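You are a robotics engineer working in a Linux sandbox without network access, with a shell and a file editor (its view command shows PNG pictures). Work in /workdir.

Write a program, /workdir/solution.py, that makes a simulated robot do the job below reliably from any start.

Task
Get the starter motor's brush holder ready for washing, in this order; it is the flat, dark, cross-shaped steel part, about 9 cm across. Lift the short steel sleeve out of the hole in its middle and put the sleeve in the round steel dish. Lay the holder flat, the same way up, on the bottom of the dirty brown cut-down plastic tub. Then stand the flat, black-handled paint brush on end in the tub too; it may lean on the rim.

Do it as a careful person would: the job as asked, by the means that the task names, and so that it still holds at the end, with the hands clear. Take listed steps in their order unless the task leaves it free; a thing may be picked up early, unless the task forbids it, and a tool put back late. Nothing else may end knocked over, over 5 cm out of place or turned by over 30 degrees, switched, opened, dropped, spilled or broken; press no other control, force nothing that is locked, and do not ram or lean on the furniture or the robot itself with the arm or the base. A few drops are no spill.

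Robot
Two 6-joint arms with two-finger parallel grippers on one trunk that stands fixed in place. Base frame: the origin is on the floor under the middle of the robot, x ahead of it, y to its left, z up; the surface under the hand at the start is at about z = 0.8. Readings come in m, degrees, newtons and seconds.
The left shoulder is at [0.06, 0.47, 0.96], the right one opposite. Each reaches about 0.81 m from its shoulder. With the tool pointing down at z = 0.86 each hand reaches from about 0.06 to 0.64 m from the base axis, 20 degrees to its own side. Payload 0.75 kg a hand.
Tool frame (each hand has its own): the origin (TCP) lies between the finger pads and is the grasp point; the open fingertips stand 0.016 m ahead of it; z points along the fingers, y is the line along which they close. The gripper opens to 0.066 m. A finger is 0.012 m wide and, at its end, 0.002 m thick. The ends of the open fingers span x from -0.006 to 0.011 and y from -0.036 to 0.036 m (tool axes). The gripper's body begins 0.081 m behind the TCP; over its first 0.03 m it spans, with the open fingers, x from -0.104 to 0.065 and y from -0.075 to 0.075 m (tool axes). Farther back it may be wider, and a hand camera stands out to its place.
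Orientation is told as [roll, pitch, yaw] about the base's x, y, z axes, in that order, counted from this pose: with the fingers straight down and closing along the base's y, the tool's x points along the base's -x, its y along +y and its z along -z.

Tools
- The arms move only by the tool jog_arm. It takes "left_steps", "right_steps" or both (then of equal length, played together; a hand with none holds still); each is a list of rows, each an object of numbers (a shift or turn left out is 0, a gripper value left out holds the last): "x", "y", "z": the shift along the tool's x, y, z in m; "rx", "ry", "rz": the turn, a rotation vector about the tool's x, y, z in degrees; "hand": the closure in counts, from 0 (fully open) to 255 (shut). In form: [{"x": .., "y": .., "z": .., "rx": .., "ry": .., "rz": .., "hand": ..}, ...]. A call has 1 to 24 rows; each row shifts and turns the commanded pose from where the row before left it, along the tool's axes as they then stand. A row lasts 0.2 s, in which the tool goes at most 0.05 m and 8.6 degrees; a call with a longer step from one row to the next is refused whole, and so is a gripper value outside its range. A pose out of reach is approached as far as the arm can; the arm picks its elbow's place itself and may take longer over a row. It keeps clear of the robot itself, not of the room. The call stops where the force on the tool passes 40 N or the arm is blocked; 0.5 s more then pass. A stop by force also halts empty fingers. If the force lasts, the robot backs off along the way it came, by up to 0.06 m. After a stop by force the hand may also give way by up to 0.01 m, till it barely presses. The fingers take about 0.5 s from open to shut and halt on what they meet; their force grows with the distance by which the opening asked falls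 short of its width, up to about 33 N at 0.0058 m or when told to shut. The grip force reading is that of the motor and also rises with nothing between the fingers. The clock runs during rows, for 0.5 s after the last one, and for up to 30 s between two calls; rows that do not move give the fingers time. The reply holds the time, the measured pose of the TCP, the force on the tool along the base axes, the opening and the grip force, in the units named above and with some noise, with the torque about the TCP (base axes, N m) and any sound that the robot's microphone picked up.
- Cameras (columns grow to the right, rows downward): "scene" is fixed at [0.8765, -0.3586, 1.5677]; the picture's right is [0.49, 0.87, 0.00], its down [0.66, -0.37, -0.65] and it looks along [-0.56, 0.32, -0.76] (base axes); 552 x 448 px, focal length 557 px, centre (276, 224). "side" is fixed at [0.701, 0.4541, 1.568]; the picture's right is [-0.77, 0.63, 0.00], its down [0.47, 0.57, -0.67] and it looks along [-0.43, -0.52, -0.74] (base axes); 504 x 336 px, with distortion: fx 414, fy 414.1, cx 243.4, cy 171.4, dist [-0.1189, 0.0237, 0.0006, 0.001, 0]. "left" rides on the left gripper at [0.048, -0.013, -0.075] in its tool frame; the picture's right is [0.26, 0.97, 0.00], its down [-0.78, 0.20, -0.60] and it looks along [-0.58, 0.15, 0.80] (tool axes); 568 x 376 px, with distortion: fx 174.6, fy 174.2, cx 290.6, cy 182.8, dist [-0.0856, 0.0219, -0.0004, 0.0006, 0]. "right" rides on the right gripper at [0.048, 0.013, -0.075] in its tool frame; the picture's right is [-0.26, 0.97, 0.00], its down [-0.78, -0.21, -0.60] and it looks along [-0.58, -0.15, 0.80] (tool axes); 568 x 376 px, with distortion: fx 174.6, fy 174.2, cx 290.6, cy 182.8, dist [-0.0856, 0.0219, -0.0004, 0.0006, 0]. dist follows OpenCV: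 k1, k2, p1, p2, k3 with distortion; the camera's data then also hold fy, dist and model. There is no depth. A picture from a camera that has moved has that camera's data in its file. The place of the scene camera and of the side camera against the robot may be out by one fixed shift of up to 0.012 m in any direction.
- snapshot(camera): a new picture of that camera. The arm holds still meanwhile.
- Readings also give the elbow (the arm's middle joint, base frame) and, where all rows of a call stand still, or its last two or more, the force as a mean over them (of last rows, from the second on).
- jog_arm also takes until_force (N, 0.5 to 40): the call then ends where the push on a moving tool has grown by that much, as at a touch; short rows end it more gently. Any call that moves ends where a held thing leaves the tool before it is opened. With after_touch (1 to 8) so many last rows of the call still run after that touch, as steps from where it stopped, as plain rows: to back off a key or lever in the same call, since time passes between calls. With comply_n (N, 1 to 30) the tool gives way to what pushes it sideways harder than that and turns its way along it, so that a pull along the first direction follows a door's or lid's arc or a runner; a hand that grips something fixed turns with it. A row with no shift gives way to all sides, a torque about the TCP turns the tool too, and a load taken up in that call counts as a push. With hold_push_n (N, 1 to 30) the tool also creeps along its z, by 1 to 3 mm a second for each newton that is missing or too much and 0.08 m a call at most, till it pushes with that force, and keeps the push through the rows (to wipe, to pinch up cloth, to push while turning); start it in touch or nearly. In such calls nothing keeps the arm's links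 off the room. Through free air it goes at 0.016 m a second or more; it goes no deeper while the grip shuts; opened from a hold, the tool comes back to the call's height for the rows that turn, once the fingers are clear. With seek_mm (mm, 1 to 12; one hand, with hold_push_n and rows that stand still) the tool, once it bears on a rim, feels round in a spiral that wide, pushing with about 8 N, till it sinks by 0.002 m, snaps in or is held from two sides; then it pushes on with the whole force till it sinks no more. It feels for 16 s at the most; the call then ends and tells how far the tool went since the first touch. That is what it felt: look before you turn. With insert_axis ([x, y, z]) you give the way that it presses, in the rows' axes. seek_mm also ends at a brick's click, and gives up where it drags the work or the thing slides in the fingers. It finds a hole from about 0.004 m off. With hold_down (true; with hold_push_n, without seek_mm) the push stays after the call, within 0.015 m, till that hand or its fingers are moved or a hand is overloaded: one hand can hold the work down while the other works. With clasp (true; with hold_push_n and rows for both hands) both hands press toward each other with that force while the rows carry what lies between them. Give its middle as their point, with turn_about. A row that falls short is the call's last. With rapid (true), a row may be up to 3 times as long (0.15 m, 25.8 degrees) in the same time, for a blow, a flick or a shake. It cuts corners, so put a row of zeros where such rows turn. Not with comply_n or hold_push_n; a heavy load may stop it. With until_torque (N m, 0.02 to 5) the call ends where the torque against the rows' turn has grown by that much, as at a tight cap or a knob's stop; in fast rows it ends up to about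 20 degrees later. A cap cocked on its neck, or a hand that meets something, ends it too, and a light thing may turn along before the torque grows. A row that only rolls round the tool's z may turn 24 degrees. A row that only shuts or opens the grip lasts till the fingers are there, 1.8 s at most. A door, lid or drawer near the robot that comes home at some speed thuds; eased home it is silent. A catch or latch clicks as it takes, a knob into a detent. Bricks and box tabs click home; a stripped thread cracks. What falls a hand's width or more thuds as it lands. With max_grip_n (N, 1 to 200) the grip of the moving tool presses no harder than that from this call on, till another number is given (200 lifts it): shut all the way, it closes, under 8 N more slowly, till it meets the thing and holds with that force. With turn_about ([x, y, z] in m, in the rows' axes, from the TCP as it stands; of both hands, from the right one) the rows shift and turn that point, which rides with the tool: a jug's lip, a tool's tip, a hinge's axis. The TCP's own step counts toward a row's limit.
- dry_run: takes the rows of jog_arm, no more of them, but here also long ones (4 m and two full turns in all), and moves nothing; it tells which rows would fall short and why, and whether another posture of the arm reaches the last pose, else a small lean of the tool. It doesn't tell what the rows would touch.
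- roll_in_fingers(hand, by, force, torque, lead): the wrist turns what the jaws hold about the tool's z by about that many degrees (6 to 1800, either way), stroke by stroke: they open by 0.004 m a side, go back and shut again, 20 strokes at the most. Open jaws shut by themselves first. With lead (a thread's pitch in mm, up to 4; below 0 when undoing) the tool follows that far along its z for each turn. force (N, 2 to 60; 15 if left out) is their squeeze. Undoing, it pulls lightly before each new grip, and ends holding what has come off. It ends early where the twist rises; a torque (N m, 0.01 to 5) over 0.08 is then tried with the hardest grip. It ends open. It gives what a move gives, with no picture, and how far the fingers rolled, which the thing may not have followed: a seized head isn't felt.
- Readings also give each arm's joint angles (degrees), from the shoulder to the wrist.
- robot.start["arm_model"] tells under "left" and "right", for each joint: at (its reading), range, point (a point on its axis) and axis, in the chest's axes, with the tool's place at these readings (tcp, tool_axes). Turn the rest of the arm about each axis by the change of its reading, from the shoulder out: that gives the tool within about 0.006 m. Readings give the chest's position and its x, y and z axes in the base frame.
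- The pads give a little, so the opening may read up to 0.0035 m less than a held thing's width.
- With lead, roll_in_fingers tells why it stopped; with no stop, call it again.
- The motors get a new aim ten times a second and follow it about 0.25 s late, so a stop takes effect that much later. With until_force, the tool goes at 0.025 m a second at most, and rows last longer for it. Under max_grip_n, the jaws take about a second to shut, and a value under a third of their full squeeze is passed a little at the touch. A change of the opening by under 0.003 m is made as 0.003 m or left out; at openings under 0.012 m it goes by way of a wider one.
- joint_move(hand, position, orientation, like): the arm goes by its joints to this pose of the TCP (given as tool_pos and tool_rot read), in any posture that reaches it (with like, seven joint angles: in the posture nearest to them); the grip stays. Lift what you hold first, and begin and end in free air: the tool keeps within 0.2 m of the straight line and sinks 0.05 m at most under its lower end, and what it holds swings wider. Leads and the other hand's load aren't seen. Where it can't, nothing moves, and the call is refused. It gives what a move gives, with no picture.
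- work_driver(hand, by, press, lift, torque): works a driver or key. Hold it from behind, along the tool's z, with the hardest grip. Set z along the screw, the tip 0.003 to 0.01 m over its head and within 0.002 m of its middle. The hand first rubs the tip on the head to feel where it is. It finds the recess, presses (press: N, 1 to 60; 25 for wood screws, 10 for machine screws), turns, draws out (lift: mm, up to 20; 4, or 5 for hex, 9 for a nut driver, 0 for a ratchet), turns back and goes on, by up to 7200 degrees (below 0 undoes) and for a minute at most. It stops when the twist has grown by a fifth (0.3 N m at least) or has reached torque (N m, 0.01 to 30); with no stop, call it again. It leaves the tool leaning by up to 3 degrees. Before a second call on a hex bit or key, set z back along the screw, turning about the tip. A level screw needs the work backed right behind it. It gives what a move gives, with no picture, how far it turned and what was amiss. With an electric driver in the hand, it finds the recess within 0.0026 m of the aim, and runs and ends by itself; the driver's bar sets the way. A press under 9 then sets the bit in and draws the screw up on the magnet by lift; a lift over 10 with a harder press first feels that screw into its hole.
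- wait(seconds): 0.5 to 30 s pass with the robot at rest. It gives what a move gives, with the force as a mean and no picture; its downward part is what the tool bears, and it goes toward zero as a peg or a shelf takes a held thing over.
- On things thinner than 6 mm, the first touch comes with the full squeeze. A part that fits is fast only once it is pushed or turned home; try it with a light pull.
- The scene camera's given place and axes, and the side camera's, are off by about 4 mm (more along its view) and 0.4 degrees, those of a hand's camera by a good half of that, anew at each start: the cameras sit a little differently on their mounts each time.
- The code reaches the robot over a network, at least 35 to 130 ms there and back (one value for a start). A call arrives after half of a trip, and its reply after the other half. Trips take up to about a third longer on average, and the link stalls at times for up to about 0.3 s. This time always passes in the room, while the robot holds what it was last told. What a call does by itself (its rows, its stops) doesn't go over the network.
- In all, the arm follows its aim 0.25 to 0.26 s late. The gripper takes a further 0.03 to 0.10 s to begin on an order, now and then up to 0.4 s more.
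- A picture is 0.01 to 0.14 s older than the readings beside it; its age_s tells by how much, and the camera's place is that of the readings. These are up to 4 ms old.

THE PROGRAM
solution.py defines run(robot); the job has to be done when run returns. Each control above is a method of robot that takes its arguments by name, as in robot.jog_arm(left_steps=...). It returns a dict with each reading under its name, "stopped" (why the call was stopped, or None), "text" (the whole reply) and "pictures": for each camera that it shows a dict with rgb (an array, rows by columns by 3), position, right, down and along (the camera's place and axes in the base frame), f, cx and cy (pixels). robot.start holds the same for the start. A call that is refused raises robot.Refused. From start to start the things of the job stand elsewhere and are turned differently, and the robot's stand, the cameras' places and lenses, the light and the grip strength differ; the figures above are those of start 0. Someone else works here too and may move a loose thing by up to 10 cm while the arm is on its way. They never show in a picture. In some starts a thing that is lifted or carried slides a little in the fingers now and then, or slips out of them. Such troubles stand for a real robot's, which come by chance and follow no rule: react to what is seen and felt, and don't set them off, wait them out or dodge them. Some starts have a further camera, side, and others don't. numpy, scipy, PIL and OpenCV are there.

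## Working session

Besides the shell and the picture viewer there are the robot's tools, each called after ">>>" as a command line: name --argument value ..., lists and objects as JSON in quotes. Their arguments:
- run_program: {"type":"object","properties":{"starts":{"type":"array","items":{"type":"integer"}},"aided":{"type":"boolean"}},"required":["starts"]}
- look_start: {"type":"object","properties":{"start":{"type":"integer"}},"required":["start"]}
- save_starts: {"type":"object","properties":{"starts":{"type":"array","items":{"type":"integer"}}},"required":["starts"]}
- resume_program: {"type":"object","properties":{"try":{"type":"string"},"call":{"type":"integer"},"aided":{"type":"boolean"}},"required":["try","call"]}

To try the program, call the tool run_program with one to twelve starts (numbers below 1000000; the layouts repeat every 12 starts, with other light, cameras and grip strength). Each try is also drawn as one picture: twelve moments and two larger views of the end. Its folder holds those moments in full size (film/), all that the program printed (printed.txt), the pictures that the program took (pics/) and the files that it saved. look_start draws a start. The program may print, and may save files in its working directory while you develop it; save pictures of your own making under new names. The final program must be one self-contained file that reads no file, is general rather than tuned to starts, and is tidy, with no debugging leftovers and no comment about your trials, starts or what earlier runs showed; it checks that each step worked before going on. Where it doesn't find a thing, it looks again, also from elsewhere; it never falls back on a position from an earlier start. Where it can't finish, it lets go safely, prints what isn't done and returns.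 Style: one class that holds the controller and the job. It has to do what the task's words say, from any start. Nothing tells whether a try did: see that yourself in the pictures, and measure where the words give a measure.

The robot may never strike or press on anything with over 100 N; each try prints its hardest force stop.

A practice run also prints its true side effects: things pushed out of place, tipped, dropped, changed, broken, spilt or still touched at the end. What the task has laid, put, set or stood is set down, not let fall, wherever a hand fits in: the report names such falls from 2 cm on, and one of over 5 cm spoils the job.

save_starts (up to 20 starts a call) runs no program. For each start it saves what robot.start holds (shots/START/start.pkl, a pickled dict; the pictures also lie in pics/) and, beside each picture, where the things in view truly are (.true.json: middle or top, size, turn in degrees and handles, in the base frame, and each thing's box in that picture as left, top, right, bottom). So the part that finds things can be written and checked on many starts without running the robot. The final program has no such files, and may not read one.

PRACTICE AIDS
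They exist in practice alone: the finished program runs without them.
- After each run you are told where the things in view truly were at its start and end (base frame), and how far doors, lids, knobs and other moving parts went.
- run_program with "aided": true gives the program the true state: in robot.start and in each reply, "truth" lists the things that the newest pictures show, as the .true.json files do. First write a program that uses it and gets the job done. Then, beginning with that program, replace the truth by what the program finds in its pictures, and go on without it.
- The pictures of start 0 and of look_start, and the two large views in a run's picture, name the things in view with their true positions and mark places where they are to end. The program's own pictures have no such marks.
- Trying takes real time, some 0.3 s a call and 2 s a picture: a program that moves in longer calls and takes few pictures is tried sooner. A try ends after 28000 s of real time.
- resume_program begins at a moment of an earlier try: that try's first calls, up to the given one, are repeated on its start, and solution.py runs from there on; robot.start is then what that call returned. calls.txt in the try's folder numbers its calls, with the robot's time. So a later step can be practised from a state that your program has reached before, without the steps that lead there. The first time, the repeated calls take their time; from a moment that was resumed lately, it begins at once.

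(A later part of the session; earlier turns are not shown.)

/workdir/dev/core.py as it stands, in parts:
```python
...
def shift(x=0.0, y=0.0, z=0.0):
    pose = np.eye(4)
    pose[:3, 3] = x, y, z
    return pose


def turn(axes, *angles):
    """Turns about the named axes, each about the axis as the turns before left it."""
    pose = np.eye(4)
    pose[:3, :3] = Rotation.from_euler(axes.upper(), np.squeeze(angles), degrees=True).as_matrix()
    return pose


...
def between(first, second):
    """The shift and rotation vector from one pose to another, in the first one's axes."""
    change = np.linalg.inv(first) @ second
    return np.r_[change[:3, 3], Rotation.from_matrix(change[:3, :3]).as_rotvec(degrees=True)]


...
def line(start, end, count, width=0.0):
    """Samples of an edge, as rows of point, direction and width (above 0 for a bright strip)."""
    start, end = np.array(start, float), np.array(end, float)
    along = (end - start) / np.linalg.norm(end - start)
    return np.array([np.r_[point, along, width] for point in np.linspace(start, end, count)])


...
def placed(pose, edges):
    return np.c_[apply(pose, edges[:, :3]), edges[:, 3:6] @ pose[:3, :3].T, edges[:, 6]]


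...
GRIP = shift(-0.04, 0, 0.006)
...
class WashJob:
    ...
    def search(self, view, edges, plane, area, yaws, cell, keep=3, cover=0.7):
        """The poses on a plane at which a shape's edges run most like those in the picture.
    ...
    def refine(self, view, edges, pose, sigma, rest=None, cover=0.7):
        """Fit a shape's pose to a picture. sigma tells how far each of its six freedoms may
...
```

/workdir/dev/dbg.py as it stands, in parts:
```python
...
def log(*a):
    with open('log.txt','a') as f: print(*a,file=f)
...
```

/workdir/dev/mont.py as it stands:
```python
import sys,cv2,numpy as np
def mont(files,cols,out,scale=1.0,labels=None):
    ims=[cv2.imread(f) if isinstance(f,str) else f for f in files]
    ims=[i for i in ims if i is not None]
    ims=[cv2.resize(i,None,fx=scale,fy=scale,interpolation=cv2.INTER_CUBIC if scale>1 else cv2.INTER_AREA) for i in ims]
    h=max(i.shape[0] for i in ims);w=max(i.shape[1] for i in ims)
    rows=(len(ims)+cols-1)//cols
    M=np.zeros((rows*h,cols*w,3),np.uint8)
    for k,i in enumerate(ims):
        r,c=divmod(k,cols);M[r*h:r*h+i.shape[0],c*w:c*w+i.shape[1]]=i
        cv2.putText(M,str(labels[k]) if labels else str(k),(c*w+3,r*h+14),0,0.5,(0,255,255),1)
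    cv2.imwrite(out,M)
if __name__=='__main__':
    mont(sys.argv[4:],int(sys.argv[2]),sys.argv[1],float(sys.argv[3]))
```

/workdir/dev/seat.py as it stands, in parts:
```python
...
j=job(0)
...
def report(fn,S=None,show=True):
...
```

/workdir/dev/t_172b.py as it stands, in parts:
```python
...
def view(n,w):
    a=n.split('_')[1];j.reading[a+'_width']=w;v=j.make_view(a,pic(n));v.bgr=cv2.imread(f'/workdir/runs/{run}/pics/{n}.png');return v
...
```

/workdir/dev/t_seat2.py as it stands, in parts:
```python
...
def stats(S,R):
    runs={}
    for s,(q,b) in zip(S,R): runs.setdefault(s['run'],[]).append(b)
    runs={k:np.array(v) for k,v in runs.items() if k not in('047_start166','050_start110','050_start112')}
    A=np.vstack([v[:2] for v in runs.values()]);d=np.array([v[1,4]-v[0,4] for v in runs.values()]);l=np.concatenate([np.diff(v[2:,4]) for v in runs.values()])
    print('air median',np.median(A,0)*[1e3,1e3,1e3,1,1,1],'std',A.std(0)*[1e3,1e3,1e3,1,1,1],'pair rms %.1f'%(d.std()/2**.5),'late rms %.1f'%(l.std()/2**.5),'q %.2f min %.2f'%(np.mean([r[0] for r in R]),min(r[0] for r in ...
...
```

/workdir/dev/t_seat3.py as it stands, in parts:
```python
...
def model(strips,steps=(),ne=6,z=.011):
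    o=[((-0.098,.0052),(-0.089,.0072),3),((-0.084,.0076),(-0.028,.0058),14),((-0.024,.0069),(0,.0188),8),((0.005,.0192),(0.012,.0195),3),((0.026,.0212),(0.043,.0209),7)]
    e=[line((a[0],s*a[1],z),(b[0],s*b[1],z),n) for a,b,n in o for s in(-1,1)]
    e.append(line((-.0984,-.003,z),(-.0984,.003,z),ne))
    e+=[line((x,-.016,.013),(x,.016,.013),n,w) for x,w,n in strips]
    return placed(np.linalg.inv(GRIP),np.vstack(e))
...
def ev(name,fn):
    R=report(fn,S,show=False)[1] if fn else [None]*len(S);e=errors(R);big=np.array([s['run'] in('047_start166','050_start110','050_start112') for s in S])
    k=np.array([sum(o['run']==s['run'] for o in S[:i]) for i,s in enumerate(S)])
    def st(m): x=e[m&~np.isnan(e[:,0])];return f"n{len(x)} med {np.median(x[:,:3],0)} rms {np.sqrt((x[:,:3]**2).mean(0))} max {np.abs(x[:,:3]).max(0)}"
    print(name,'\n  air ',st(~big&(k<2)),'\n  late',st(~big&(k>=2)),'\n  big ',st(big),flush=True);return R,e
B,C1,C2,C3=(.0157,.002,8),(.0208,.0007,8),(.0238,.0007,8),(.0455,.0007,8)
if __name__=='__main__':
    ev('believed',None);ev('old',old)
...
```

View /tmp/m.png

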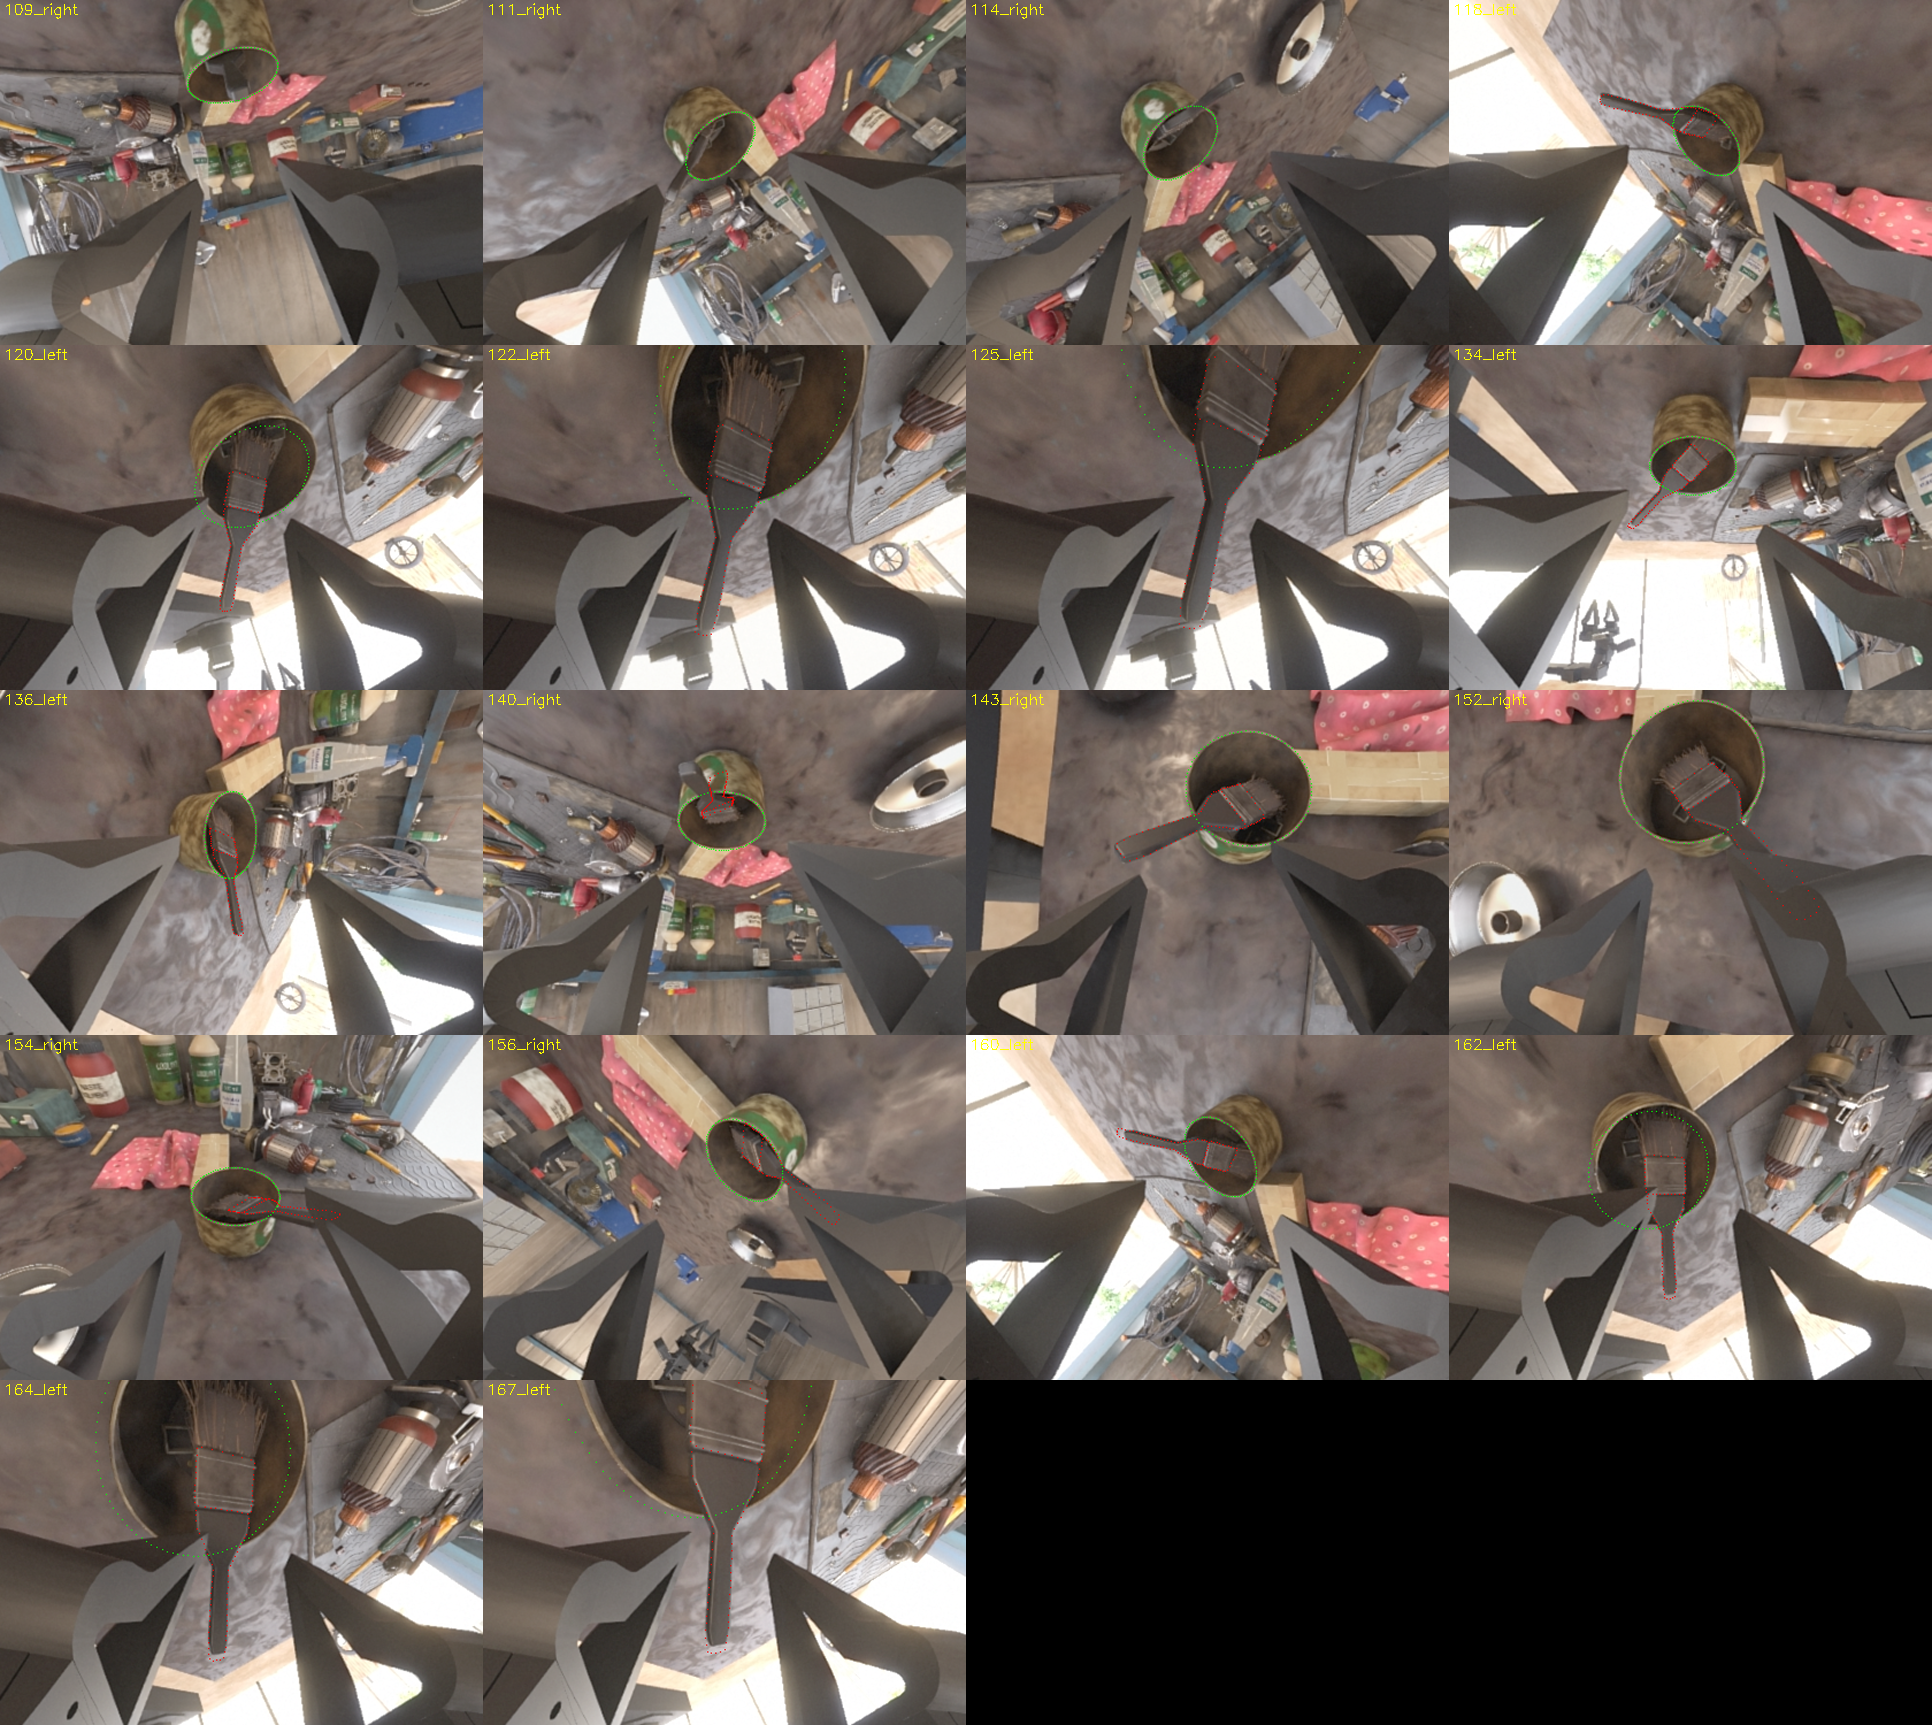

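```bash
cd /workdir && cat > solution.py <<'EOF'
def run(robot):
    s=robot.start
    print({k:v for k,v in s.items() if k.startswith('left') or k in('time','stopped')})
    for c in('left','scene','side'):
        r=robot.snapshot(camera=c)
    print([t for t in r.get('truth',[]) if 'paint' in t['name']])
EOF
```

```text
(no output)
```

>>> resume_program --try "051_start172" --call 103 --aided true

```text
start 172: the program ran to its end; ended at 191 s after 3 calls; force stops 0; side effects: none; picture: runs/054_start172/film.png
truly, at the start (base frame, m): keeper sleeve middle [0.41, 0.0, 0.809], turned -90.0 degrees; dish top [0.383, 0.245, 0.814], turned 50.0 degrees; brush holder middle [0.41, 0.0, 0.806], turned -90.0 degrees; wash tub top [0.55, 0.02, 0.804], turned -90.0 degrees; paint brush middle [0.496, -0.145, 0.806], turned -24.0 degrees; cut-down tub middle [0.55, 0.02, 0.837], turned -90.0 degrees; steel parts dish middle [0.383, 0.245, 0.821], turned 50.0 degrees
truly, at the end (base frame, m): keeper sleeve middle [0.383, 0.242, 0.823], turned -58.0 degrees; dish top [0.383, 0.245, 0.814], turned 50.0 degrees; brush holder middle [0.561, 0.017, 0.81], turned -118.0 degrees; wash tub top [0.547, 0.017, 0.804], turned -89.0 degrees; paint brush middle [0.52, -0.009, 0.871], turned 38.0 degrees; cut-down tub middle [0.547, 0.017, 0.837], turned -89.0 degrees; taped carton middle [0.705, 0.063, 0.818], turned -89.0 degrees; scrap of emery cloth middle [0.662, -0.165, 0.806], its own corners [[0.646, -0.122, 0.805], [0.642, -0.207, 0.807], [0.679, -0.208, 0.806], [0.682, -0.124, 0.807]], 94% lying open; starter armature middle [0.741, -0.06, 0.834], turned -131.0 degrees; steel parts dish middle [0.383, 0.245, 0.821], turned 50.0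 degrees; centre plate middle [0.757, -0.041, 0.839], turned to 0.0 degrees (shut 0.0, open 360.0); shift fork middle [0.767, -0.039, 0.868], turned to -0.0 degrees (shut 0.0, open 22.0); solenoid plunger middle [0.722, -0.155, 0.813], turned -80.0 degrees; drive pinion middle [0.777, -0.018, 0.834], slid to -0.0 (shut 0.0, open 0.015); carbon brush middle [0.69, -0.222, 0.811], turned 10.0 degrees; carbon brush middle [0.678, -0.258, 0.811], turned -80.0 degrees
truly, parts that move: centre plate turns from 0 (shut) to 360 (open) degrees: 0 at the start, 0 to 0 on the way, 0 at the end; shift fork turns from 0 (shut) to 22 (open) degrees: -0 at the start, -0 to -0 on the way, -0 at the end; drive pinion slides from 0 (shut) to 15 (open) mm: -0 at the start, -0 to -0 on the way, -0 at the end; tester switch turns from -18 (shut) to 18 (open) degrees: -17.9 at the start, -17.9 to -17.9 on the way, -17.9 at the end; spray trigger turns from 0 (shut) to 16 (open) degrees: -0 at the start, -0 to -0 on the way, -0 at the end
{'stopped': None, 'time': 190.8, 'left_tool_pos': [0.4735, -0.0107, 0.9254], 'left_tool_rot': [21.2, -14.4, -145.8], 'left_contact_force': [-14.3, 14.3, -4.0], 'left_mean force': [-15.09, 14.87, -4.61], 'left_ft_torque': [-0.26, -0.16, 0.07], 'left_width': 0.0, 'left_finger_force': 18.3, 'left_joint angles': [43.9, 50.8, 0.0, 38.7, 18.4, 72.7, -102.1], 'left_elbow': [0.2549, 0.2832, 1.103], "left joints allow a turn about the tool's z of": [70.0, -270.0]}
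[{'name': 'paint brush', 'centre': [0.52, -0.009, 0.871], 'size': [0.197, 0.042, 0.013], 'yaw': 38.0, 'tilt': 150, 'foot_top_z': [0.815, 0.926]}]
```

>>> resume_program --try "051_start172" --call 139 --aided true

```text
start 172: the program ran to its end; ended at 281 s after 3 calls; force stops 0; side effects: wash brush is still touched; picture: runs/055_start172/film.png
truly, at the start (base frame, m): keeper sleeve middle [0.41, 0.0, 0.809], turned -90.0 degrees; dish top [0.383, 0.245, 0.814], turned 50.0 degrees; brush holder middle [0.41, 0.0, 0.806], turned -90.0 degrees; wash tub top [0.55, 0.02, 0.804], turned -90.0 degrees; paint brush middle [0.496, -0.145, 0.806], turned -24.0 degrees; cut-down tub middle [0.55, 0.02, 0.837], turned -90.0 degrees; steel parts dish middle [0.383, 0.245, 0.821], turned 50.0 degrees
truly, at the end (base frame, m): keeper sleeve middle [0.383, 0.242, 0.823], turned -58.0 degrees; dish top [0.383, 0.245, 0.814], turned 50.0 degrees; brush holder middle [0.561, 0.017, 0.811], turned -118.0 degrees; wash tub top [0.547, 0.017, 0.804], turned -88.0 degrees; paint brush middle [0.529, -0.018, 0.871], turned 49.0 degrees; cut-down tub middle [0.547, 0.017, 0.837], turned -88.0 degrees; scrap of emery cloth middle [0.662, -0.165, 0.806], its own corners [[0.646, -0.122, 0.805], [0.642, -0.207, 0.807], [0.679, -0.208, 0.806], [0.682, -0.124, 0.807]], 94% lying open; starter armature middle [0.741, -0.06, 0.834], turned -131.0 degrees; taped carton middle [0.705, 0.063, 0.818], turned -89.0 degrees; centre plate middle [0.757, -0.041, 0.839], turned to 0.0 degrees (shut 0.0, open 360.0); shift fork middle [0.767, -0.039, 0.868], turned to -0.0 degrees (shut 0.0, open 22.0); solenoid plunger middle [0.722, -0.155, 0.813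], turned -80.0 degrees; carbon brush middle [0.69, -0.222, 0.811], turned 10.0 degrees; drive pinion middle [0.777, -0.018, 0.834], slid to -0.0 (shut 0.0, open 0.015); carbon brush middle [0.678, -0.258, 0.811], turned -80.0 degrees; steel parts dish middle [0.383, 0.245, 0.821], turned 50.0 degrees
truly, parts that move: centre plate turns from 0 (shut) to 360 (open) degrees: 0 at the start, 0 to 0 on the way, 0 at the end; shift fork turns from 0 (shut) to 22 (open) degrees: -0 at the start, -0 to -0 on the way, -0 at the end; drive pinion slides from 0 (shut) to 15 (open) mm: -0 at the start, -0 to -0 on the way, -0 at the end; spray trigger turns from 0 (shut) to 16 (open) degrees: -0 at the start, -0 to -0 on the way, -0 at the end
{'stopped': None, 'time': 280.7, 'left_tool_pos': [0.502, -0.035, 0.9082], 'left_tool_rot': [25.1, -2.5, -133.1], 'left_contact_force': [15.5, -17.5, 3.8], 'left_mean force': [8.28, -9.34, 1.54], 'left_ft_torque': [0.32, 0.18, 0.01], 'left_width': 0.0, 'left_finger_force': 18.3, 'left_joint angles': [48.9, 58.3, 0.0, 27.5, -0.2, 69.0, -83.6], 'left_elbow': [0.2489, 0.2542, 1.067], "left joints allow a turn about the tool's z of": [90.0, -250.0]}
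[{'name': 'paint brush', 'centre': [0.529, -0.018, 0.871], 'size': [0.197, 0.042, 0.013], 'yaw': 49.0, 'tilt': 149, 'foot_top_z': [0.814, 0.928]}]
```

```bash
cd /workdir && cp /tmp/sol_v051.py solution.py; ls runs | tail -3; ls runs/053*/pics runs/054*/pics | tail -20
```

```text
052_start172
054_start172
055_start172
runs/054_start172/pics:
130_left.json
130_left.png
131_scene.json
131_scene.png
132_side.json
132_side.pngls: cannot access 'runs/053*/pics': No such file or directory
```

```bash
cd /workdir && python - <<'EOF'
import sys;sys.path.insert(0,'/workdir/dev')
from mont import mont
import cv2,glob,numpy as np
ims=[]
for r in('054','055'):
    for f in sorted(glob.glob(f'runs/{r}_start172/pics/*.png')):
        im=cv2.imread(f);im=(255*(im/255.)**.7).astype(np.uint8)
        if 'left' in f: im=im[:300,140:440]
        elif 'scene' in f: im=im[100:400,130:430]
        else: im=im[20:320,30:330]
        ims.append(im)
mont(ims,3,'/tmp/m.png',2.)
EOF
```

```text
(no output)
```

View /tmp/m.png

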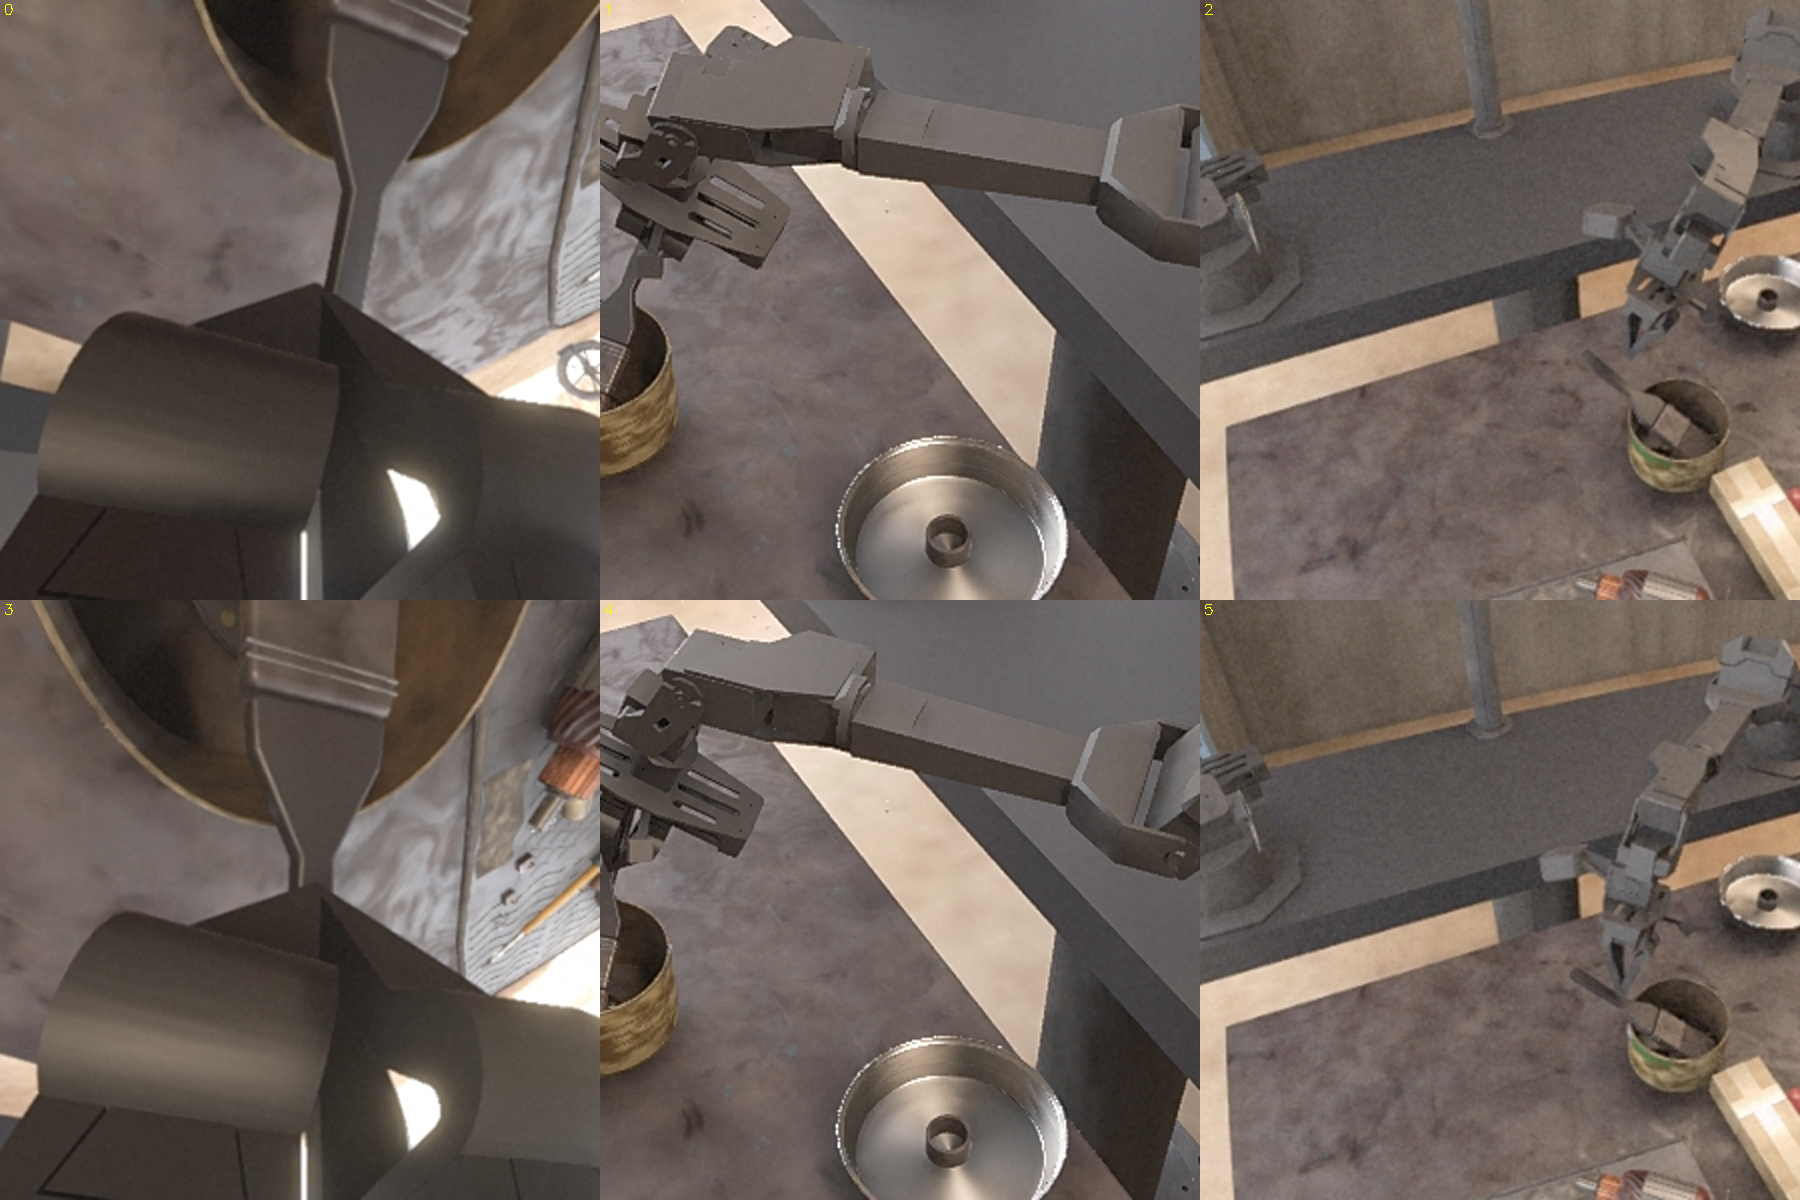

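```bash
cd /workdir && cat > dev/t_short.py <<'EOF'
import glob,re,numpy as np
np.set_printoptions(precision=1,suppress=True,linewidth=200)
D={}
for f in sorted(glob.glob('/workdir/runs/0[345]*/log.txt')):
    L=open(f).read().split('\n');name=None;last=None
    for l in L:
        if l.startswith('PLAN'): name=l.split()[1]
        if ' straight ' in l: last=l
        if 'grip 0.000' in l and last and name:
            g=lambda l:np.array(re.search(r'err \[(.*?)\]',l)[1].split(),float)
            q=np.array(re.search(r' q \[(.*?)\]',l)[1].split(),float)
            D.setdefault(name,[]).append((f.split('/')[-2],g(last),g(l),float(re.search(r' w (\S+)',l)[1]),q[2]))
for n,v in D.items():
    e=np.array([x[1] for x in v]);t=np.array([x[1]+x[2] for x in v])
    print(n,len(v),'approach z pct',np.percentile(e[:,2],[0,10,50,90,100]),'after grip',np.percentile(t[:,2],[0,10,50,90,100]),'xy',np.percentile(np.hypot(*e[:,:2].T),[50,90,100]))
    for x in v:
        if x[1][2]>3 or x[3]<.008: print('   ',x)
EOF
python dev/t_short.py
```

```text
sleeve 54 approach z pct [0.4 0.9 2.5 4.2 7.3] after grip [0.5 1.4 3.1 6.9 9.5] xy [1.5 2.4 2.9]
    ('030_start132', array([-0.3, -1.8,  3.3]), array([ 1.1, -2.3,  3.7]), 0.0293, np.float64(60.0))
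    ('030_start133', array([ 0.1, -1.4,  4.8]), array([ 0.1, -0.1,  0. ]), 0.0293, np.float64(53.0))
    ('030_start135', array([ 1.3, -2.5,  7.3]), array([-0. ,  0.3,  0.2]), 0.0293, np.float64(65.0))
    ('032_start144', array([-0.1, -1.3,  3.4]), array([-0.1,  0.5, -0.2]), 0.0293, np.float64(62.0))
    ('035_start121', array([ 0.4, -0.9,  4.2]), array([ 0.5, -0.3,  2.7]), 0.0294, np.float64(52.0))
    ('036_start121', array([ 0.6, -1.1,  4.1]), array([ 0. , -0.2,  0.2]), 0.0294, np.float64(53.0))
    ('036_start128', array([ 1.4, -1.5,  3.1]), array([-0.4, -0.8,  1.1]), 0.0294, np.float64(61.0))
    ('040_start117', array([ 0.4, -2.1,  3.6]), array([ 1. , -2.8,  5.9]), 0.0293, np.float64(45.0))
    ('040_start128', array([ 0.4, -1.2,  3.9]), array([ 0.1, -0.3,  0.5]), 0.0292, np.float64(62.0))
    ('043_start131', array([ 0.7, -2.6,  4.1]), array([ 0.6, -0.8,  0.8]), 0.0295, np.float64(67.0))
    ('045_start109', array([-1.7, -1.2,  4.2]), array([-0.2, -0.3,  0.5]), 0.0295, np.float64(53.0))
    ('045_start116', array([ 2.5, -1.4,  4.2]), array([ 1.7, -1.9,  3.9]), 0.0292, np.float64(61.0))
    ('048_start116', array([ 1.1, -1.4,  3.8]), array([ 1.2, -1.1,  3. ]), 0.0292, np.float64(61.0))
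    ('049_start117', array([ 0.7, -1.5,  3.5]), array([ 0.8, -2.4,  5.7]), 0.0293, np.float64(45.0))
    ('052_start172', array([ 1.2, -1.9,  6.4]), array([0.7, 0.1, 0.5]), 0.0293, np.float64(68.0))
holder 56 approach z pct [2.4 2.5 3.8 4.5 4.8] after grip [ 2.6  2.9  4.4  5.9 12.9] xy [2.1 3.  3.3]
    ('030_start130', array([0.2, 2. , 4.6]), array([0.4, 1. , 0.3]), 0.0165, np.float64(80.0))
    ('030_start131', array([ 1. , -3. ,  3.8]), array([ 0.1, -0.8,  0.7]), 0.0167, np.float64(64.0))
    ('030_start132', array([0.5, 2.6, 3.1]), array([-0.7, -0.7,  1. ]), 0.0167, np.float64(80.0))
    ('030_start133', array([2.6, 0.8, 3.3]), array([1.2, 0.2, 0.9]), 0.0165, np.float64(93.0))
    ('030_start136', array([ 0.7, -2.3,  3.5]), array([ 0.5, -0.6,  0.9]), 0.0163, np.float64(64.0))
    ('030_start137', array([0.2, 3.2, 4.8]), array([ 0.6, -0.1,  0.7]), 0.0166, np.float64(102.0))
    ('032_start140', array([1.4, 1.6, 4. ]), array([2.4, 2.6, 8.9]), 0.0163, np.float64(28.0))
    ('032_start140', array([0.8, 1.4, 4.2]), array([0.7, 0.7, 4.6]), 0.0163, np.float64(32.0))
    ('032_start144', array([-0.3,  2.2,  4. ]), array([ 0.2, -0.3,  0.3]), 0.0166, np.float64(79.0))
    ('035_start119', array([ 2.4, -0.9,  4.6]), array([ 0.6,  0.1, -0.1]), 0.0166, np.float64(73.0))
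    ('035_start121', array([0.7, 1. , 3.8]), array([0.5, 0.3, 0.5]), 0.0165, np.float64(92.0))
    ('035_start126', array([-0.4,  1.8,  4.1]), array([ 0.2, -0.1,  0.2]), 0.0164, np.float64(88.0))
    ('035_start130', array([1.2, 2.1, 4.5]), array([0.2, 0.3, 0.4]), 0.0165, np.float64(80.0))
    ('035_start140', array([2.2, 0.8, 3.8]), array([0.4, 0.2, 1.6]), 0.0163, np.float64(58.0))
    ('036_start119', array([2.9, 0.9, 4.5]), array([-0.1,  0.2,  0.2]), 0.0166, np.float64(72.0))
    ('036_start121', array([1.3, 2.1, 3.5]), array([ 0.9, -0.1,  0.9]), 0.0165, np.float64(92.0))
    ('036_start126', array([-0.5,  1.6,  3.9]), array([ 0.3, -0.6,  0.5]), 0.0164, np.float64(88.0))
    ('036_start128', array([0.8, 2.7, 3.9]), array([0.1, 0. , 0.3]), 0.0166, np.float64(52.0))
    ('036_start130', array([0.4, 1.7, 4.6]), array([0.5, 0.9, 1. ]), 0.0165, np.float64(79.0))
    ('036_start140', array([ 2.8, -1.5,  3.9]), array([0.2, 0.3, 0.5]), 0.0163, np.float64(59.0))
    ('036_start144', array([0.4, 2.7, 3.9]), array([0.6, 0.7, 1.2]), 0.0163, np.float64(79.0))
    ('040_start119', array([ 2.6, -1.7,  4. ]), array([ 0.3, -0.2,  0.5]), 0.0164, np.float64(72.0))
    ('040_start125', array([0.8, 1.7, 4. ]), array([ 1.2, -0.2,  0.4]), 0.0166, np.float64(100.0))
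    ('040_start128', array([-1.3,  2.3,  3.8]), array([-0.4,  0.1,  0.9]), 0.0164, np.float64(53.0))
    ('040_start130', array([0.2, 2.1, 4.3]), array([0.6, 1.2, 0.4]), 0.0165, np.float64(80.0))
    ('040_start140', array([2.2, 0.8, 3.6]), array([1.1, 1.3, 1.8]), 0.0163, np.float64(60.0))
    ('041_start131', array([ 1.5, -1.5,  3.2]), array([ 1. , -1.3,  3.5]), 0.0164, np.float64(64.0))
    ('044_start144', array([2.4, 1.2, 3.3]), array([0.5, 0.9, 0.9]), 0.0166, np.float64(87.0))
    ('045_start109', array([-0.2, -0.2,  3.9]), array([-0. , -0.3,  0.2]), 0.0165, np.float64(104.0))
    ('045_start110', array([0.4, 2.1, 3.3]), array([-0.7,  1.3,  0.8]), 0.0166, np.float64(111.0))
    ('045_start118', array([-0.8,  2.7,  3.2]), array([-0.3,  0.6,  0.5]), 0.0165, np.float64(78.0))
    ('045_start123', array([-2.7, -1.1,  3.7]), array([-0.9, -0.6, -0.1]), 0.0165, np.float64(94.0))
    ('048_start130', array([-0. ,  1.8,  4.3]), array([0.5, 0.4, 0.6]), 0.0165, np.float64(80.0))
    ('048_start140', array([0.1, 1.3, 4. ]), array([-0.2,  0.1,  1. ]), 0.0163, np.float64(59.0))
    ('049_start110', array([0.1, 0.1, 3.3]), array([1.1, 0.1, 0.3]), 0.0166, np.float64(100.0))
    ('049_start117', array([1.1, 2.5, 3.2]), array([1.9, 1.2, 6.1]), 0.0164, np.float64(36.0))
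    ('049_start118', array([0.9, 1.5, 3.1]), array([3.1, 3.2, 7.4]), 0.0165, np.float64(38.0))
    ('049_start130', array([0.5, 2.8, 4.6]), array([0. , 0.2, 0.3]), 0.0165, np.float64(80.0))
    ('049_start140', array([ 0.9, -1.6,  3.4]), array([ 0.3, -0.4,  0.4]), 0.0163, np.float64(67.0))
    ('049_start140', array([2.6, 2.1, 4.1]), array([ 0.2, -0.4,  1.1]), 0.0163, np.float64(50.0))
    ('050_start110', array([-0.1,  0.1,  3.2]), array([ 0.6, -0.3,  0.6]), 0.0163, np.float64(99.0))
    ('050_start110', array([-1.4,  2.5,  3.8]), array([0.4, 0.9, 0.6]), 0.0166, np.float64(89.0))
    ('050_start112', array([ 2.7, -1.4,  3.9]), array([ 1.1, -1.4,  2.4]), 0.0164, np.float64(70.0))
    ('052_start172', array([ 0.8, -0.4,  3.1]), array([ 0.9, -0.2,  0.7]), 0.0165, np.float64(79.0))
brush 78 approach z pct [-2.5 -0.1  1.6  3.8  8.2] after grip [-1.9  0.3  2.2  6.2 10.5] xy [1.8 3.  3.7]
    ('030_start131', array([2. , 0.7, 4.6]), array([-0.2,  0.2,  0.3]), 0.0133, np.float64(79.0))
    ('030_start137', array([0.1, 1.7, 3.9]), array([2. , 1.1, 1.3]), 0.013, np.float64(131.0))
    ('035_start119', array([1.1, 1.1, 4.3]), array([0.9, 2.1, 2. ]), 0.0133, np.float64(77.0))
    ('035_start121', array([0.2, 1.3, 3.6]), array([0.2, 0. , 0.3]), 0.0132, np.float64(54.0))
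    ('035_start140', array([-0.4,  1. , -2.5]), array([0.5, 1.2, 2.7]), 0.0, np.float64(59.0))
    ('035_start140', array([0.5, 3.7, 5.3]), array([0.9, 0.6, 3.3]), 0.0, np.float64(45.0))
    ('035_start140', array([1. , 1.5, 3.4]), array([1.7, 1.7, 7.1]), 0.0, np.float64(44.0))
    ('035_start140', array([1.1, 2.3, 5.8]), array([0.5, 0.5, 1.9]), 0.0129, np.float64(72.0))
    ('036_start119', array([ 2.2, -0.3,  0.8]), array([ 1.1, -1.8,  6. ]), 0.0, np.float64(29.0))
    ('036_start119', array([-0. , -0.1,  0.8]), array([ 0.7, -0.9,  0.4]), 0.0, np.float64(30.0))
    ('036_start121', array([0.9, 2.6, 3.7]), array([0.2, 0.3, 0.3]), 0.0132, np.float64(54.0))
    ('036_start128', array([1.7, 0.7, 3.3]), array([2.6, 1.4, 4.4]), 0.0132, np.float64(38.0))
    ('040_start119', array([0.6, 1.1, 3.9]), array([-0.2,  0.3, -0.1]), 0.0133, np.float64(78.0))
    ('041_start131', array([2. , 0.8, 4.8]), array([-0.2,  0.3, -0.2]), 0.0133, np.float64(79.0))
    ('047_start166', array([-2.7,  2.5,  3.1]), array([-0.3,  0.3,  0.3]), 0.0131, np.float64(131.0))
    ('047_start166', array([-0.4,  2.3,  8.2]), array([-0.2,  1.2,  0.6]), 0.0132, np.float64(110.0))
    ('050_start112', array([-0.1, -1.1,  3.4]), array([ 1.1, -0.7,  1.3]), 0.0131, np.float64(73.0))
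upturned 13 approach z pct [0.9 1.  1.4 3.2 4.3] after grip [1.4 1.6 2.7 3.2 5.3] xy [1.6 2.8 3. ]
    ('044_start144', array([0.9, 0.4, 4.3]), array([-0.3,  1.4,  1. ]), 0.0168, np.float64(90.0))
    ('045_start123', array([-0.5,  1. ,  3.4]), array([-1.1,  1.6, -0.2]), 0.0168, np.float64(78.0))
```

```bash
cd /workdir && cat > dev/t_rise.py <<'EOF'
import glob,re,sys,numpy as np
np.set_printoptions(precision=1,suppress=True,linewidth=200)
D={}
for f in sorted(glob.glob('/workdir/runs/0*/log.txt')):
    if f.split('/')[-2][:3]<sys.argv[1]: continue
    L=open(f).read().split('\n');name=None;held=False
    for l in L:
        if l.startswith('PLAN'): name=l.split()[1]
        if ' grip 0.' in l and name:
            e=np.array(re.search(r'err \[(.*?)\]',l)[1].split(),float);q=np.array(re.search(r' q \[(.*?)\]',l)[1].split(),float)
            shut='grip 0.000' in l
            D.setdefault((name,'shut' if shut else 'open'),[]).append((f.split('/')[-2],e[2],q[2],np.hypot(*e[:2])))
for n,v in D.items():
    z=np.array([x[1] for x in v]);q=np.array([x[2] for x in v])
    print(n,len(v),np.percentile(z,[0,10,50,90,100]),'| by elbow',[(a,round(float(z[(q>=a)&(q<b)].mean()),1),int(((q>=a)&(q<b)).sum())) for a,b in((0,40),(40,55),(55,70),(70,180)) if ((q>=a)&(q<b)).any()],[(x[0],x[1].item(),x[2].item()) for x in v if x[1]>5])
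EOF
python dev/t_rise.py 030
```

```text
('sleeve', 'shut') 54 [-0.3  0.   0.6  3.3  5.9] | by elbow [(40, 2.5, 11), (55, 0.8, 39), (70, 0.7, 4)] [('040_start117', 5.9, 45.0), ('049_start117', 5.7, 45.0)]
('sleeve', 'open') 54 [-0.6 -0.1  0.3  1.1  1.6] | by elbow [(55, 0.8, 4), (70, 0.4, 50)] []
('holder', 'shut') 56 [-0.2  0.2  0.6  2.1  8.9] | by elbow [(0, 6.8, 4), (40, 0.8, 4), (55, 1.2, 10), (70, 0.5, 38)] [('032_start140', 8.9, 28.0), ('049_start117', 6.1, 36.0), ('049_start118', 7.4, 38.0)]
('holder', 'open') 53 [-1.5  0.   0.8  3.5 10.8] | by elbow [(0, 2.3, 21), (40, 1.4, 7), (55, 1.0, 15), (70, 0.5, 10)] [('030_start136', 6.4, 32.0), ('036_start119', 5.7, 37.0), ('036_start128', 7.2, 32.0), ('040_start119', 10.8, 31.0), ('049_start140', 7.1, 43.0)]
('brush', 'shut') 78 [-0.7 -0.1  0.3  3.4  7.1] | by elbow [(0, 4.4, 5), (40, 2.8, 9), (55, 1.1, 8), (70, 0.4, 56)] [('035_start140', 7.1, 44.0), ('036_start119', 6.0, 29.0), ('040_start128', 5.5, 38.0), ('048_start116', 5.5, 38.0)]
('brush', 'open') 77 [-4.1 -0.8  0.1  1.4  5.9] | by elbow [(0, 3.0, 2), (40, 4.9, 2), (55, 1.3, 3), (70, 0.0, 70)] [('035_start140', 5.9, 43.0), ('036_start119', 5.1, 29.0)]
('upturned', 'shut') 13 [-0.2  0.2  0.9  1.2  2. ] | by elbow [(55, 1.3, 1), (70, 0.8, 12)] []
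('upturned', 'open') 11 [-0.4  0.2  0.4  1.2  1.3] | by elbow [(0, 1.2, 1), (55, 0.3, 2), (70, 0.5, 8)] []
```

```bash
cd /workdir && cat > dev/t_seat4.py <<'EOF'
from t_seat3 import *
def model2(keep_ferrule_end=False):
    outline = [((-0.098, 0.0058), (-0.089, 0.007), 3), ((-0.084, 0.0073), (-0.028, 0.0058), 14),
               ((-0.024, 0.0069), (0, 0.0185), 8), ((0.005, 0.0197), (0.012, 0.02), 3),((0.017, 0.021), (0.0515, 0.021), 10)]
    e=[line((a[0], s * a[1], 0.011), (b[0], s * b[1], 0.011), count) for a, b, count in outline for s in (-1, 1)]
    e+=[line((-.0984,-.003,.011),(-.0984,.003,.011),6),line((.0157,-.016,.013),(.0157,.016,.013),8,.002)]
    return placed(np.linalg.inv(GRIP),np.vstack(e))
def make2(M,sigma,z=0):
    def fn(view):
        fits=[];taken = view.hand @ np.linalg.inv(view.first) @ GRIP
        for droop in range(-6,55,6):
            base=taken @ turn("y", droop)@shift(z=z)
            for score, start in j.search(view, M, base, (-0.01, 0.01, -0.002, 0.002),[0], 0.001, keep=1, cover=0.6):
                pose, share = j.refine(view, M, start, sigma, base, cover=0.6)
                fits.append((score + share, pose))
        q,g=max(fits,key=lambda f:f[0],default=(0,taken))
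        return q,between(taken,g),g
    return fn
if __name__=='__main__':
    ev('table outline, z1.5',make2(model2(),[.006,.001,.0015,1,5,1]))
    ev('table outline, z1 -1.8',make2(model2(),[.006,.001,.001,1,5,1],-.0018))
    ev('tuned outline, z1.5',make2(model([B]),[.006,.001,.0015,1,5,1]))
    ev('tuned outline, z1 -1.8',make2(model([B]),[.006,.001,.001,1,5,1],-.0018))
    ev('tuned outline, z2 -1.8',make2(model([B]),[.006,.001,.002,1,5,1],-.0018))
    from t_seat2 import stats
    for M in (model2(),model([B])):
        A,R=report(make2(M,[.006,.001,.0015,1,5,1],-.0018),show=M is not None and len(M)!=len(model2()));stats(A,R)
EOF
cd dev && time python -W ignore t_seat4.py | grep -v '^$'
```

```text
table outline, z1.5 
  air  n95 med [-1.4 -0.5 -0.8] rms [2.6 5.2 4.6] max [ 6.9 13.8 14.8] 
  late n141 med [-0.7 -3.6 -0.1] rms [1.6 6.1 1.3] max [ 5.5 20.  10.4] 
  big  n24 med [ 1.4 -2.9 -0.6] rms [10.1 18.3  4. ] max [38.9 63.6 10.2]
table outline, z1 -1.8 
  air  n95 med [-1.3 -0.8 -0.8] rms [2.5 4.9 4.3] max [ 6.9 13.8 13.5] 
  late n141 med [-0.7 -3.6 -0.1] rms [1.4 5.8 1.2] max [ 2.8 19.4 10.4] 
  big  n24 med [ 1.3 -3.5 -0.5] rms [10.  18.2  3.9] max [39.  63.6 10.4]
tuned outline, z1.5 
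  air  n95 med [-1.  -1.3 -1.3] rms [2.7 5.9 4.7] max [ 7.5 14.2 12. ] 
  late n141 med [-0.4 -4.4 -0.2] rms [1.5 6.5 1.3] max [ 6.2 20.3 10.3] 
  big  n24 med [ 1.1 -4.8 -0.6] rms [10.1 18.5  4.1] max [38.9 63.7  9.9]
tuned outline, z1 -1.8 
  air  n95 med [-1.3 -1.3 -1.3] rms [2.4 4.9 4.4] max [ 6.3 12.9 13.3] 
  late n141 med [-0.6 -3.9 -0.2] rms [1.3 6.1 1.3] max [ 3.7 23.6 10.9] 
  big  n24 med [ 1.4 -4.6 -0.6] rms [10.1 18.5  3.9] max [39.  63.7 10.1]
tuned outline, z2 -1.8 
  air  n95 med [-1.4 -1.1 -1.1] rms [2.6 5.2 4.5] max [ 6.9 13.8 13.2] 
  late n141 med [-0.6 -3.9 -0.2] rms [1.3 6.  1.3] max [ 3.7 23.9 10.9] 
  big  n24 med [-0.1 -4.4 -0.8] rms [10.  18.3  3.7] max [38.9 63.7  9.2]
air median [-1.  -0.2 -2.   0.1 -1.2 -0.1] std [2.9 0.3 1.4 0.5 3.  0.5] pair rms 1.5 late rms 1.1 q 1.23 min 0.93
030_start130 t35: -1q12 +3q13 -2q12 -3q13 -3q13 
030_start131 t35: -5q12 -4q13 -4q13 -2q13 
030_start132 t35: +2q13 -1q14 -1q12 -1q12 
030_start133 t26: +0q15 -3q13 -4q10 -3q11 -3q11 
030_start134 t35: -0q16 -3q13 -0q14 -0q14 
030_start135 t35: -5q14 -3q14 -4q14 -4q12 
030_start136 t35: +0q12 -4q14 -0q12 +0q12 
030_start137 t35: +2q16 +2q13 -3q13 -2q13 
032_start140 t17: +1q13 +1q15 -3q12 -2q13 
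032_start144 t35: +2q14 +2q14 -0q13 -1q13 
035_start119 t35: -0q12 -3q13 -4q13 -3q13 
035_start121 t26: +2q15 +1q15 -3q12 -3q13 -3q12 
035_start126 t35: -1q13 -2q13 -5q13 -5q14 -4q14 
035_start130 t35: +3q12 +1q12 +5q13 +4q13 +3q13 +3q13 +3q13 
035_start135 t35: -3q14 -2q15 -3q14 -4q13 -4q13 
035_start140 t17: -3q10 -3q13 -14q11 -2q14 -3q12 -0q13 
036_start119 t35: +2q12 -2q14 +4q14 +4q14 +5q14 
036_start121 t26: -1q15 -3q13 -4q15 -3q14 
036_start126 t35: +2q12 -1q14 -2q13 -2q13 
036_start128 t26: -4q11 -3q14 -4q12 -4q11 
036_start130 t35: -1q12 +2q12 +1q14 -2q13 -3q13 -3q13 -3q13 -3q12 
036_start135 t35: -4q13 -3q15 -4q13 -4q13 
036_start140 t17: -1q11 -3q12 -3q13 -3q13 -1q13 
036_start144 t35: +6q13 +2q13 -6q12 -5q11 
040_start117 t35: -4q13 -1q14 -2q12 -1q12 
040_start119 t35: +6q12 +5q14 +2q13 +2q14 
040_start124 t35: +10q11 +5q14 +2q13 +2q13 
040_start128 t26: -4q11 +2q13 -6q11 -6q11 
040_start130 t35: +0q12 +3q14 +2q13 +1q13 +1q13 +1q13 +1q13 
040_start140 t17: -1q12 -1q12 -3q12 -3q11 
041_start131 t35: -4q12 -5q13 -7q14 -4q14 -4q14 
045_start109 t26: +1q13 +0q12 -6q11 -6q11 
045_start110 t35: +0q13 -1q13 +1q13 +2q14 
045_start112 t35: -3q12 -3q14 -8q12 -7q13 
045_start116 t17: -3q13 -4q12 -3q13 -2q13 
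045_start118 t35: -2q13 -1q14 -4q13 -4q13 -3q13 -3q13 -2q13 
045_start123 t35: -3q12 -3q13 -2q13 -3q13 
047_start166 t17: +0q13 +8q13 +24q11 +21q13 +27q10 +32q12 +44q14 +44q15 +44q13 +44q13 +44q13 -3q13 -3q13 -4q13 -4q11 -4q12 
048_start116 t26: -5q11 -4q13 -5q12 -5q11 -5q12 
048_start130 t35: -1q12 -1q14 -3q13 -3q12 -3q12 -2q12 -1q12 
048_start140 t35: +2q13 -2q15 -2q12 -3q12 
048_start166 t35: +3q11 +5q13 +7q14 +6q14 +6q14 +6q14 +6q13 
049_start110 t35: +1q15 -0q13 -4q13 -5q13 -5q14 -6q13 -6q13 
049_start117 t35: +1q13 +0q15 -0q15 +0q14 -0q12 
049_start118 t35: -3q12 -1q14 +3q14 -1q13 -2q13 
049_start130 t35: -1q12 +0q14 -1q14 -1q14 -1q12 -1q12 -0q13 
049_start140 t35: +1q13 -2q14 -2q14 -2q14 -1q12 -2q12 
049_start166 t35: +5q12 +4q11 +6q14 +6q13 +5q13 +5q14 +5q13 
050_start110 t35: +27q14 +26q14 +24q12 +22q11 +23q12 +22q12 +24q12 
050_start112 t35: +32q12 +0q16 +0q16 -1q14 -1q14 -1q13 
052_start172 t35: -2q13 -3q13 -2q13 -5q12 -4q12 -4q12 
051_start172 t35: -3q11 -2q14 -3q13 -7q13 -7q13 -4q12 -3q13 -3q14 -2q14 
051_start179 t35: -6q11 -6q13 -7q11 -6q13 -6q13 -6q12 -6q12 -6q12 
051_start180 t35: +1q11 -3q14 -1q13 +2q14 -3q14 -2q13 -3q14 +0q12 -8q12 -8q13 -7q13 
air median [-0.9 -0.1 -2.   0.3 -1.  -0.1] std [2.9 0.3 1.5 0.5 2.9 0.5] pair rms 1.6 late rms 1.2 q 1.29 min 0.96
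real	6m6.167s
user	11m35.621s
sys	0m9.373s
```

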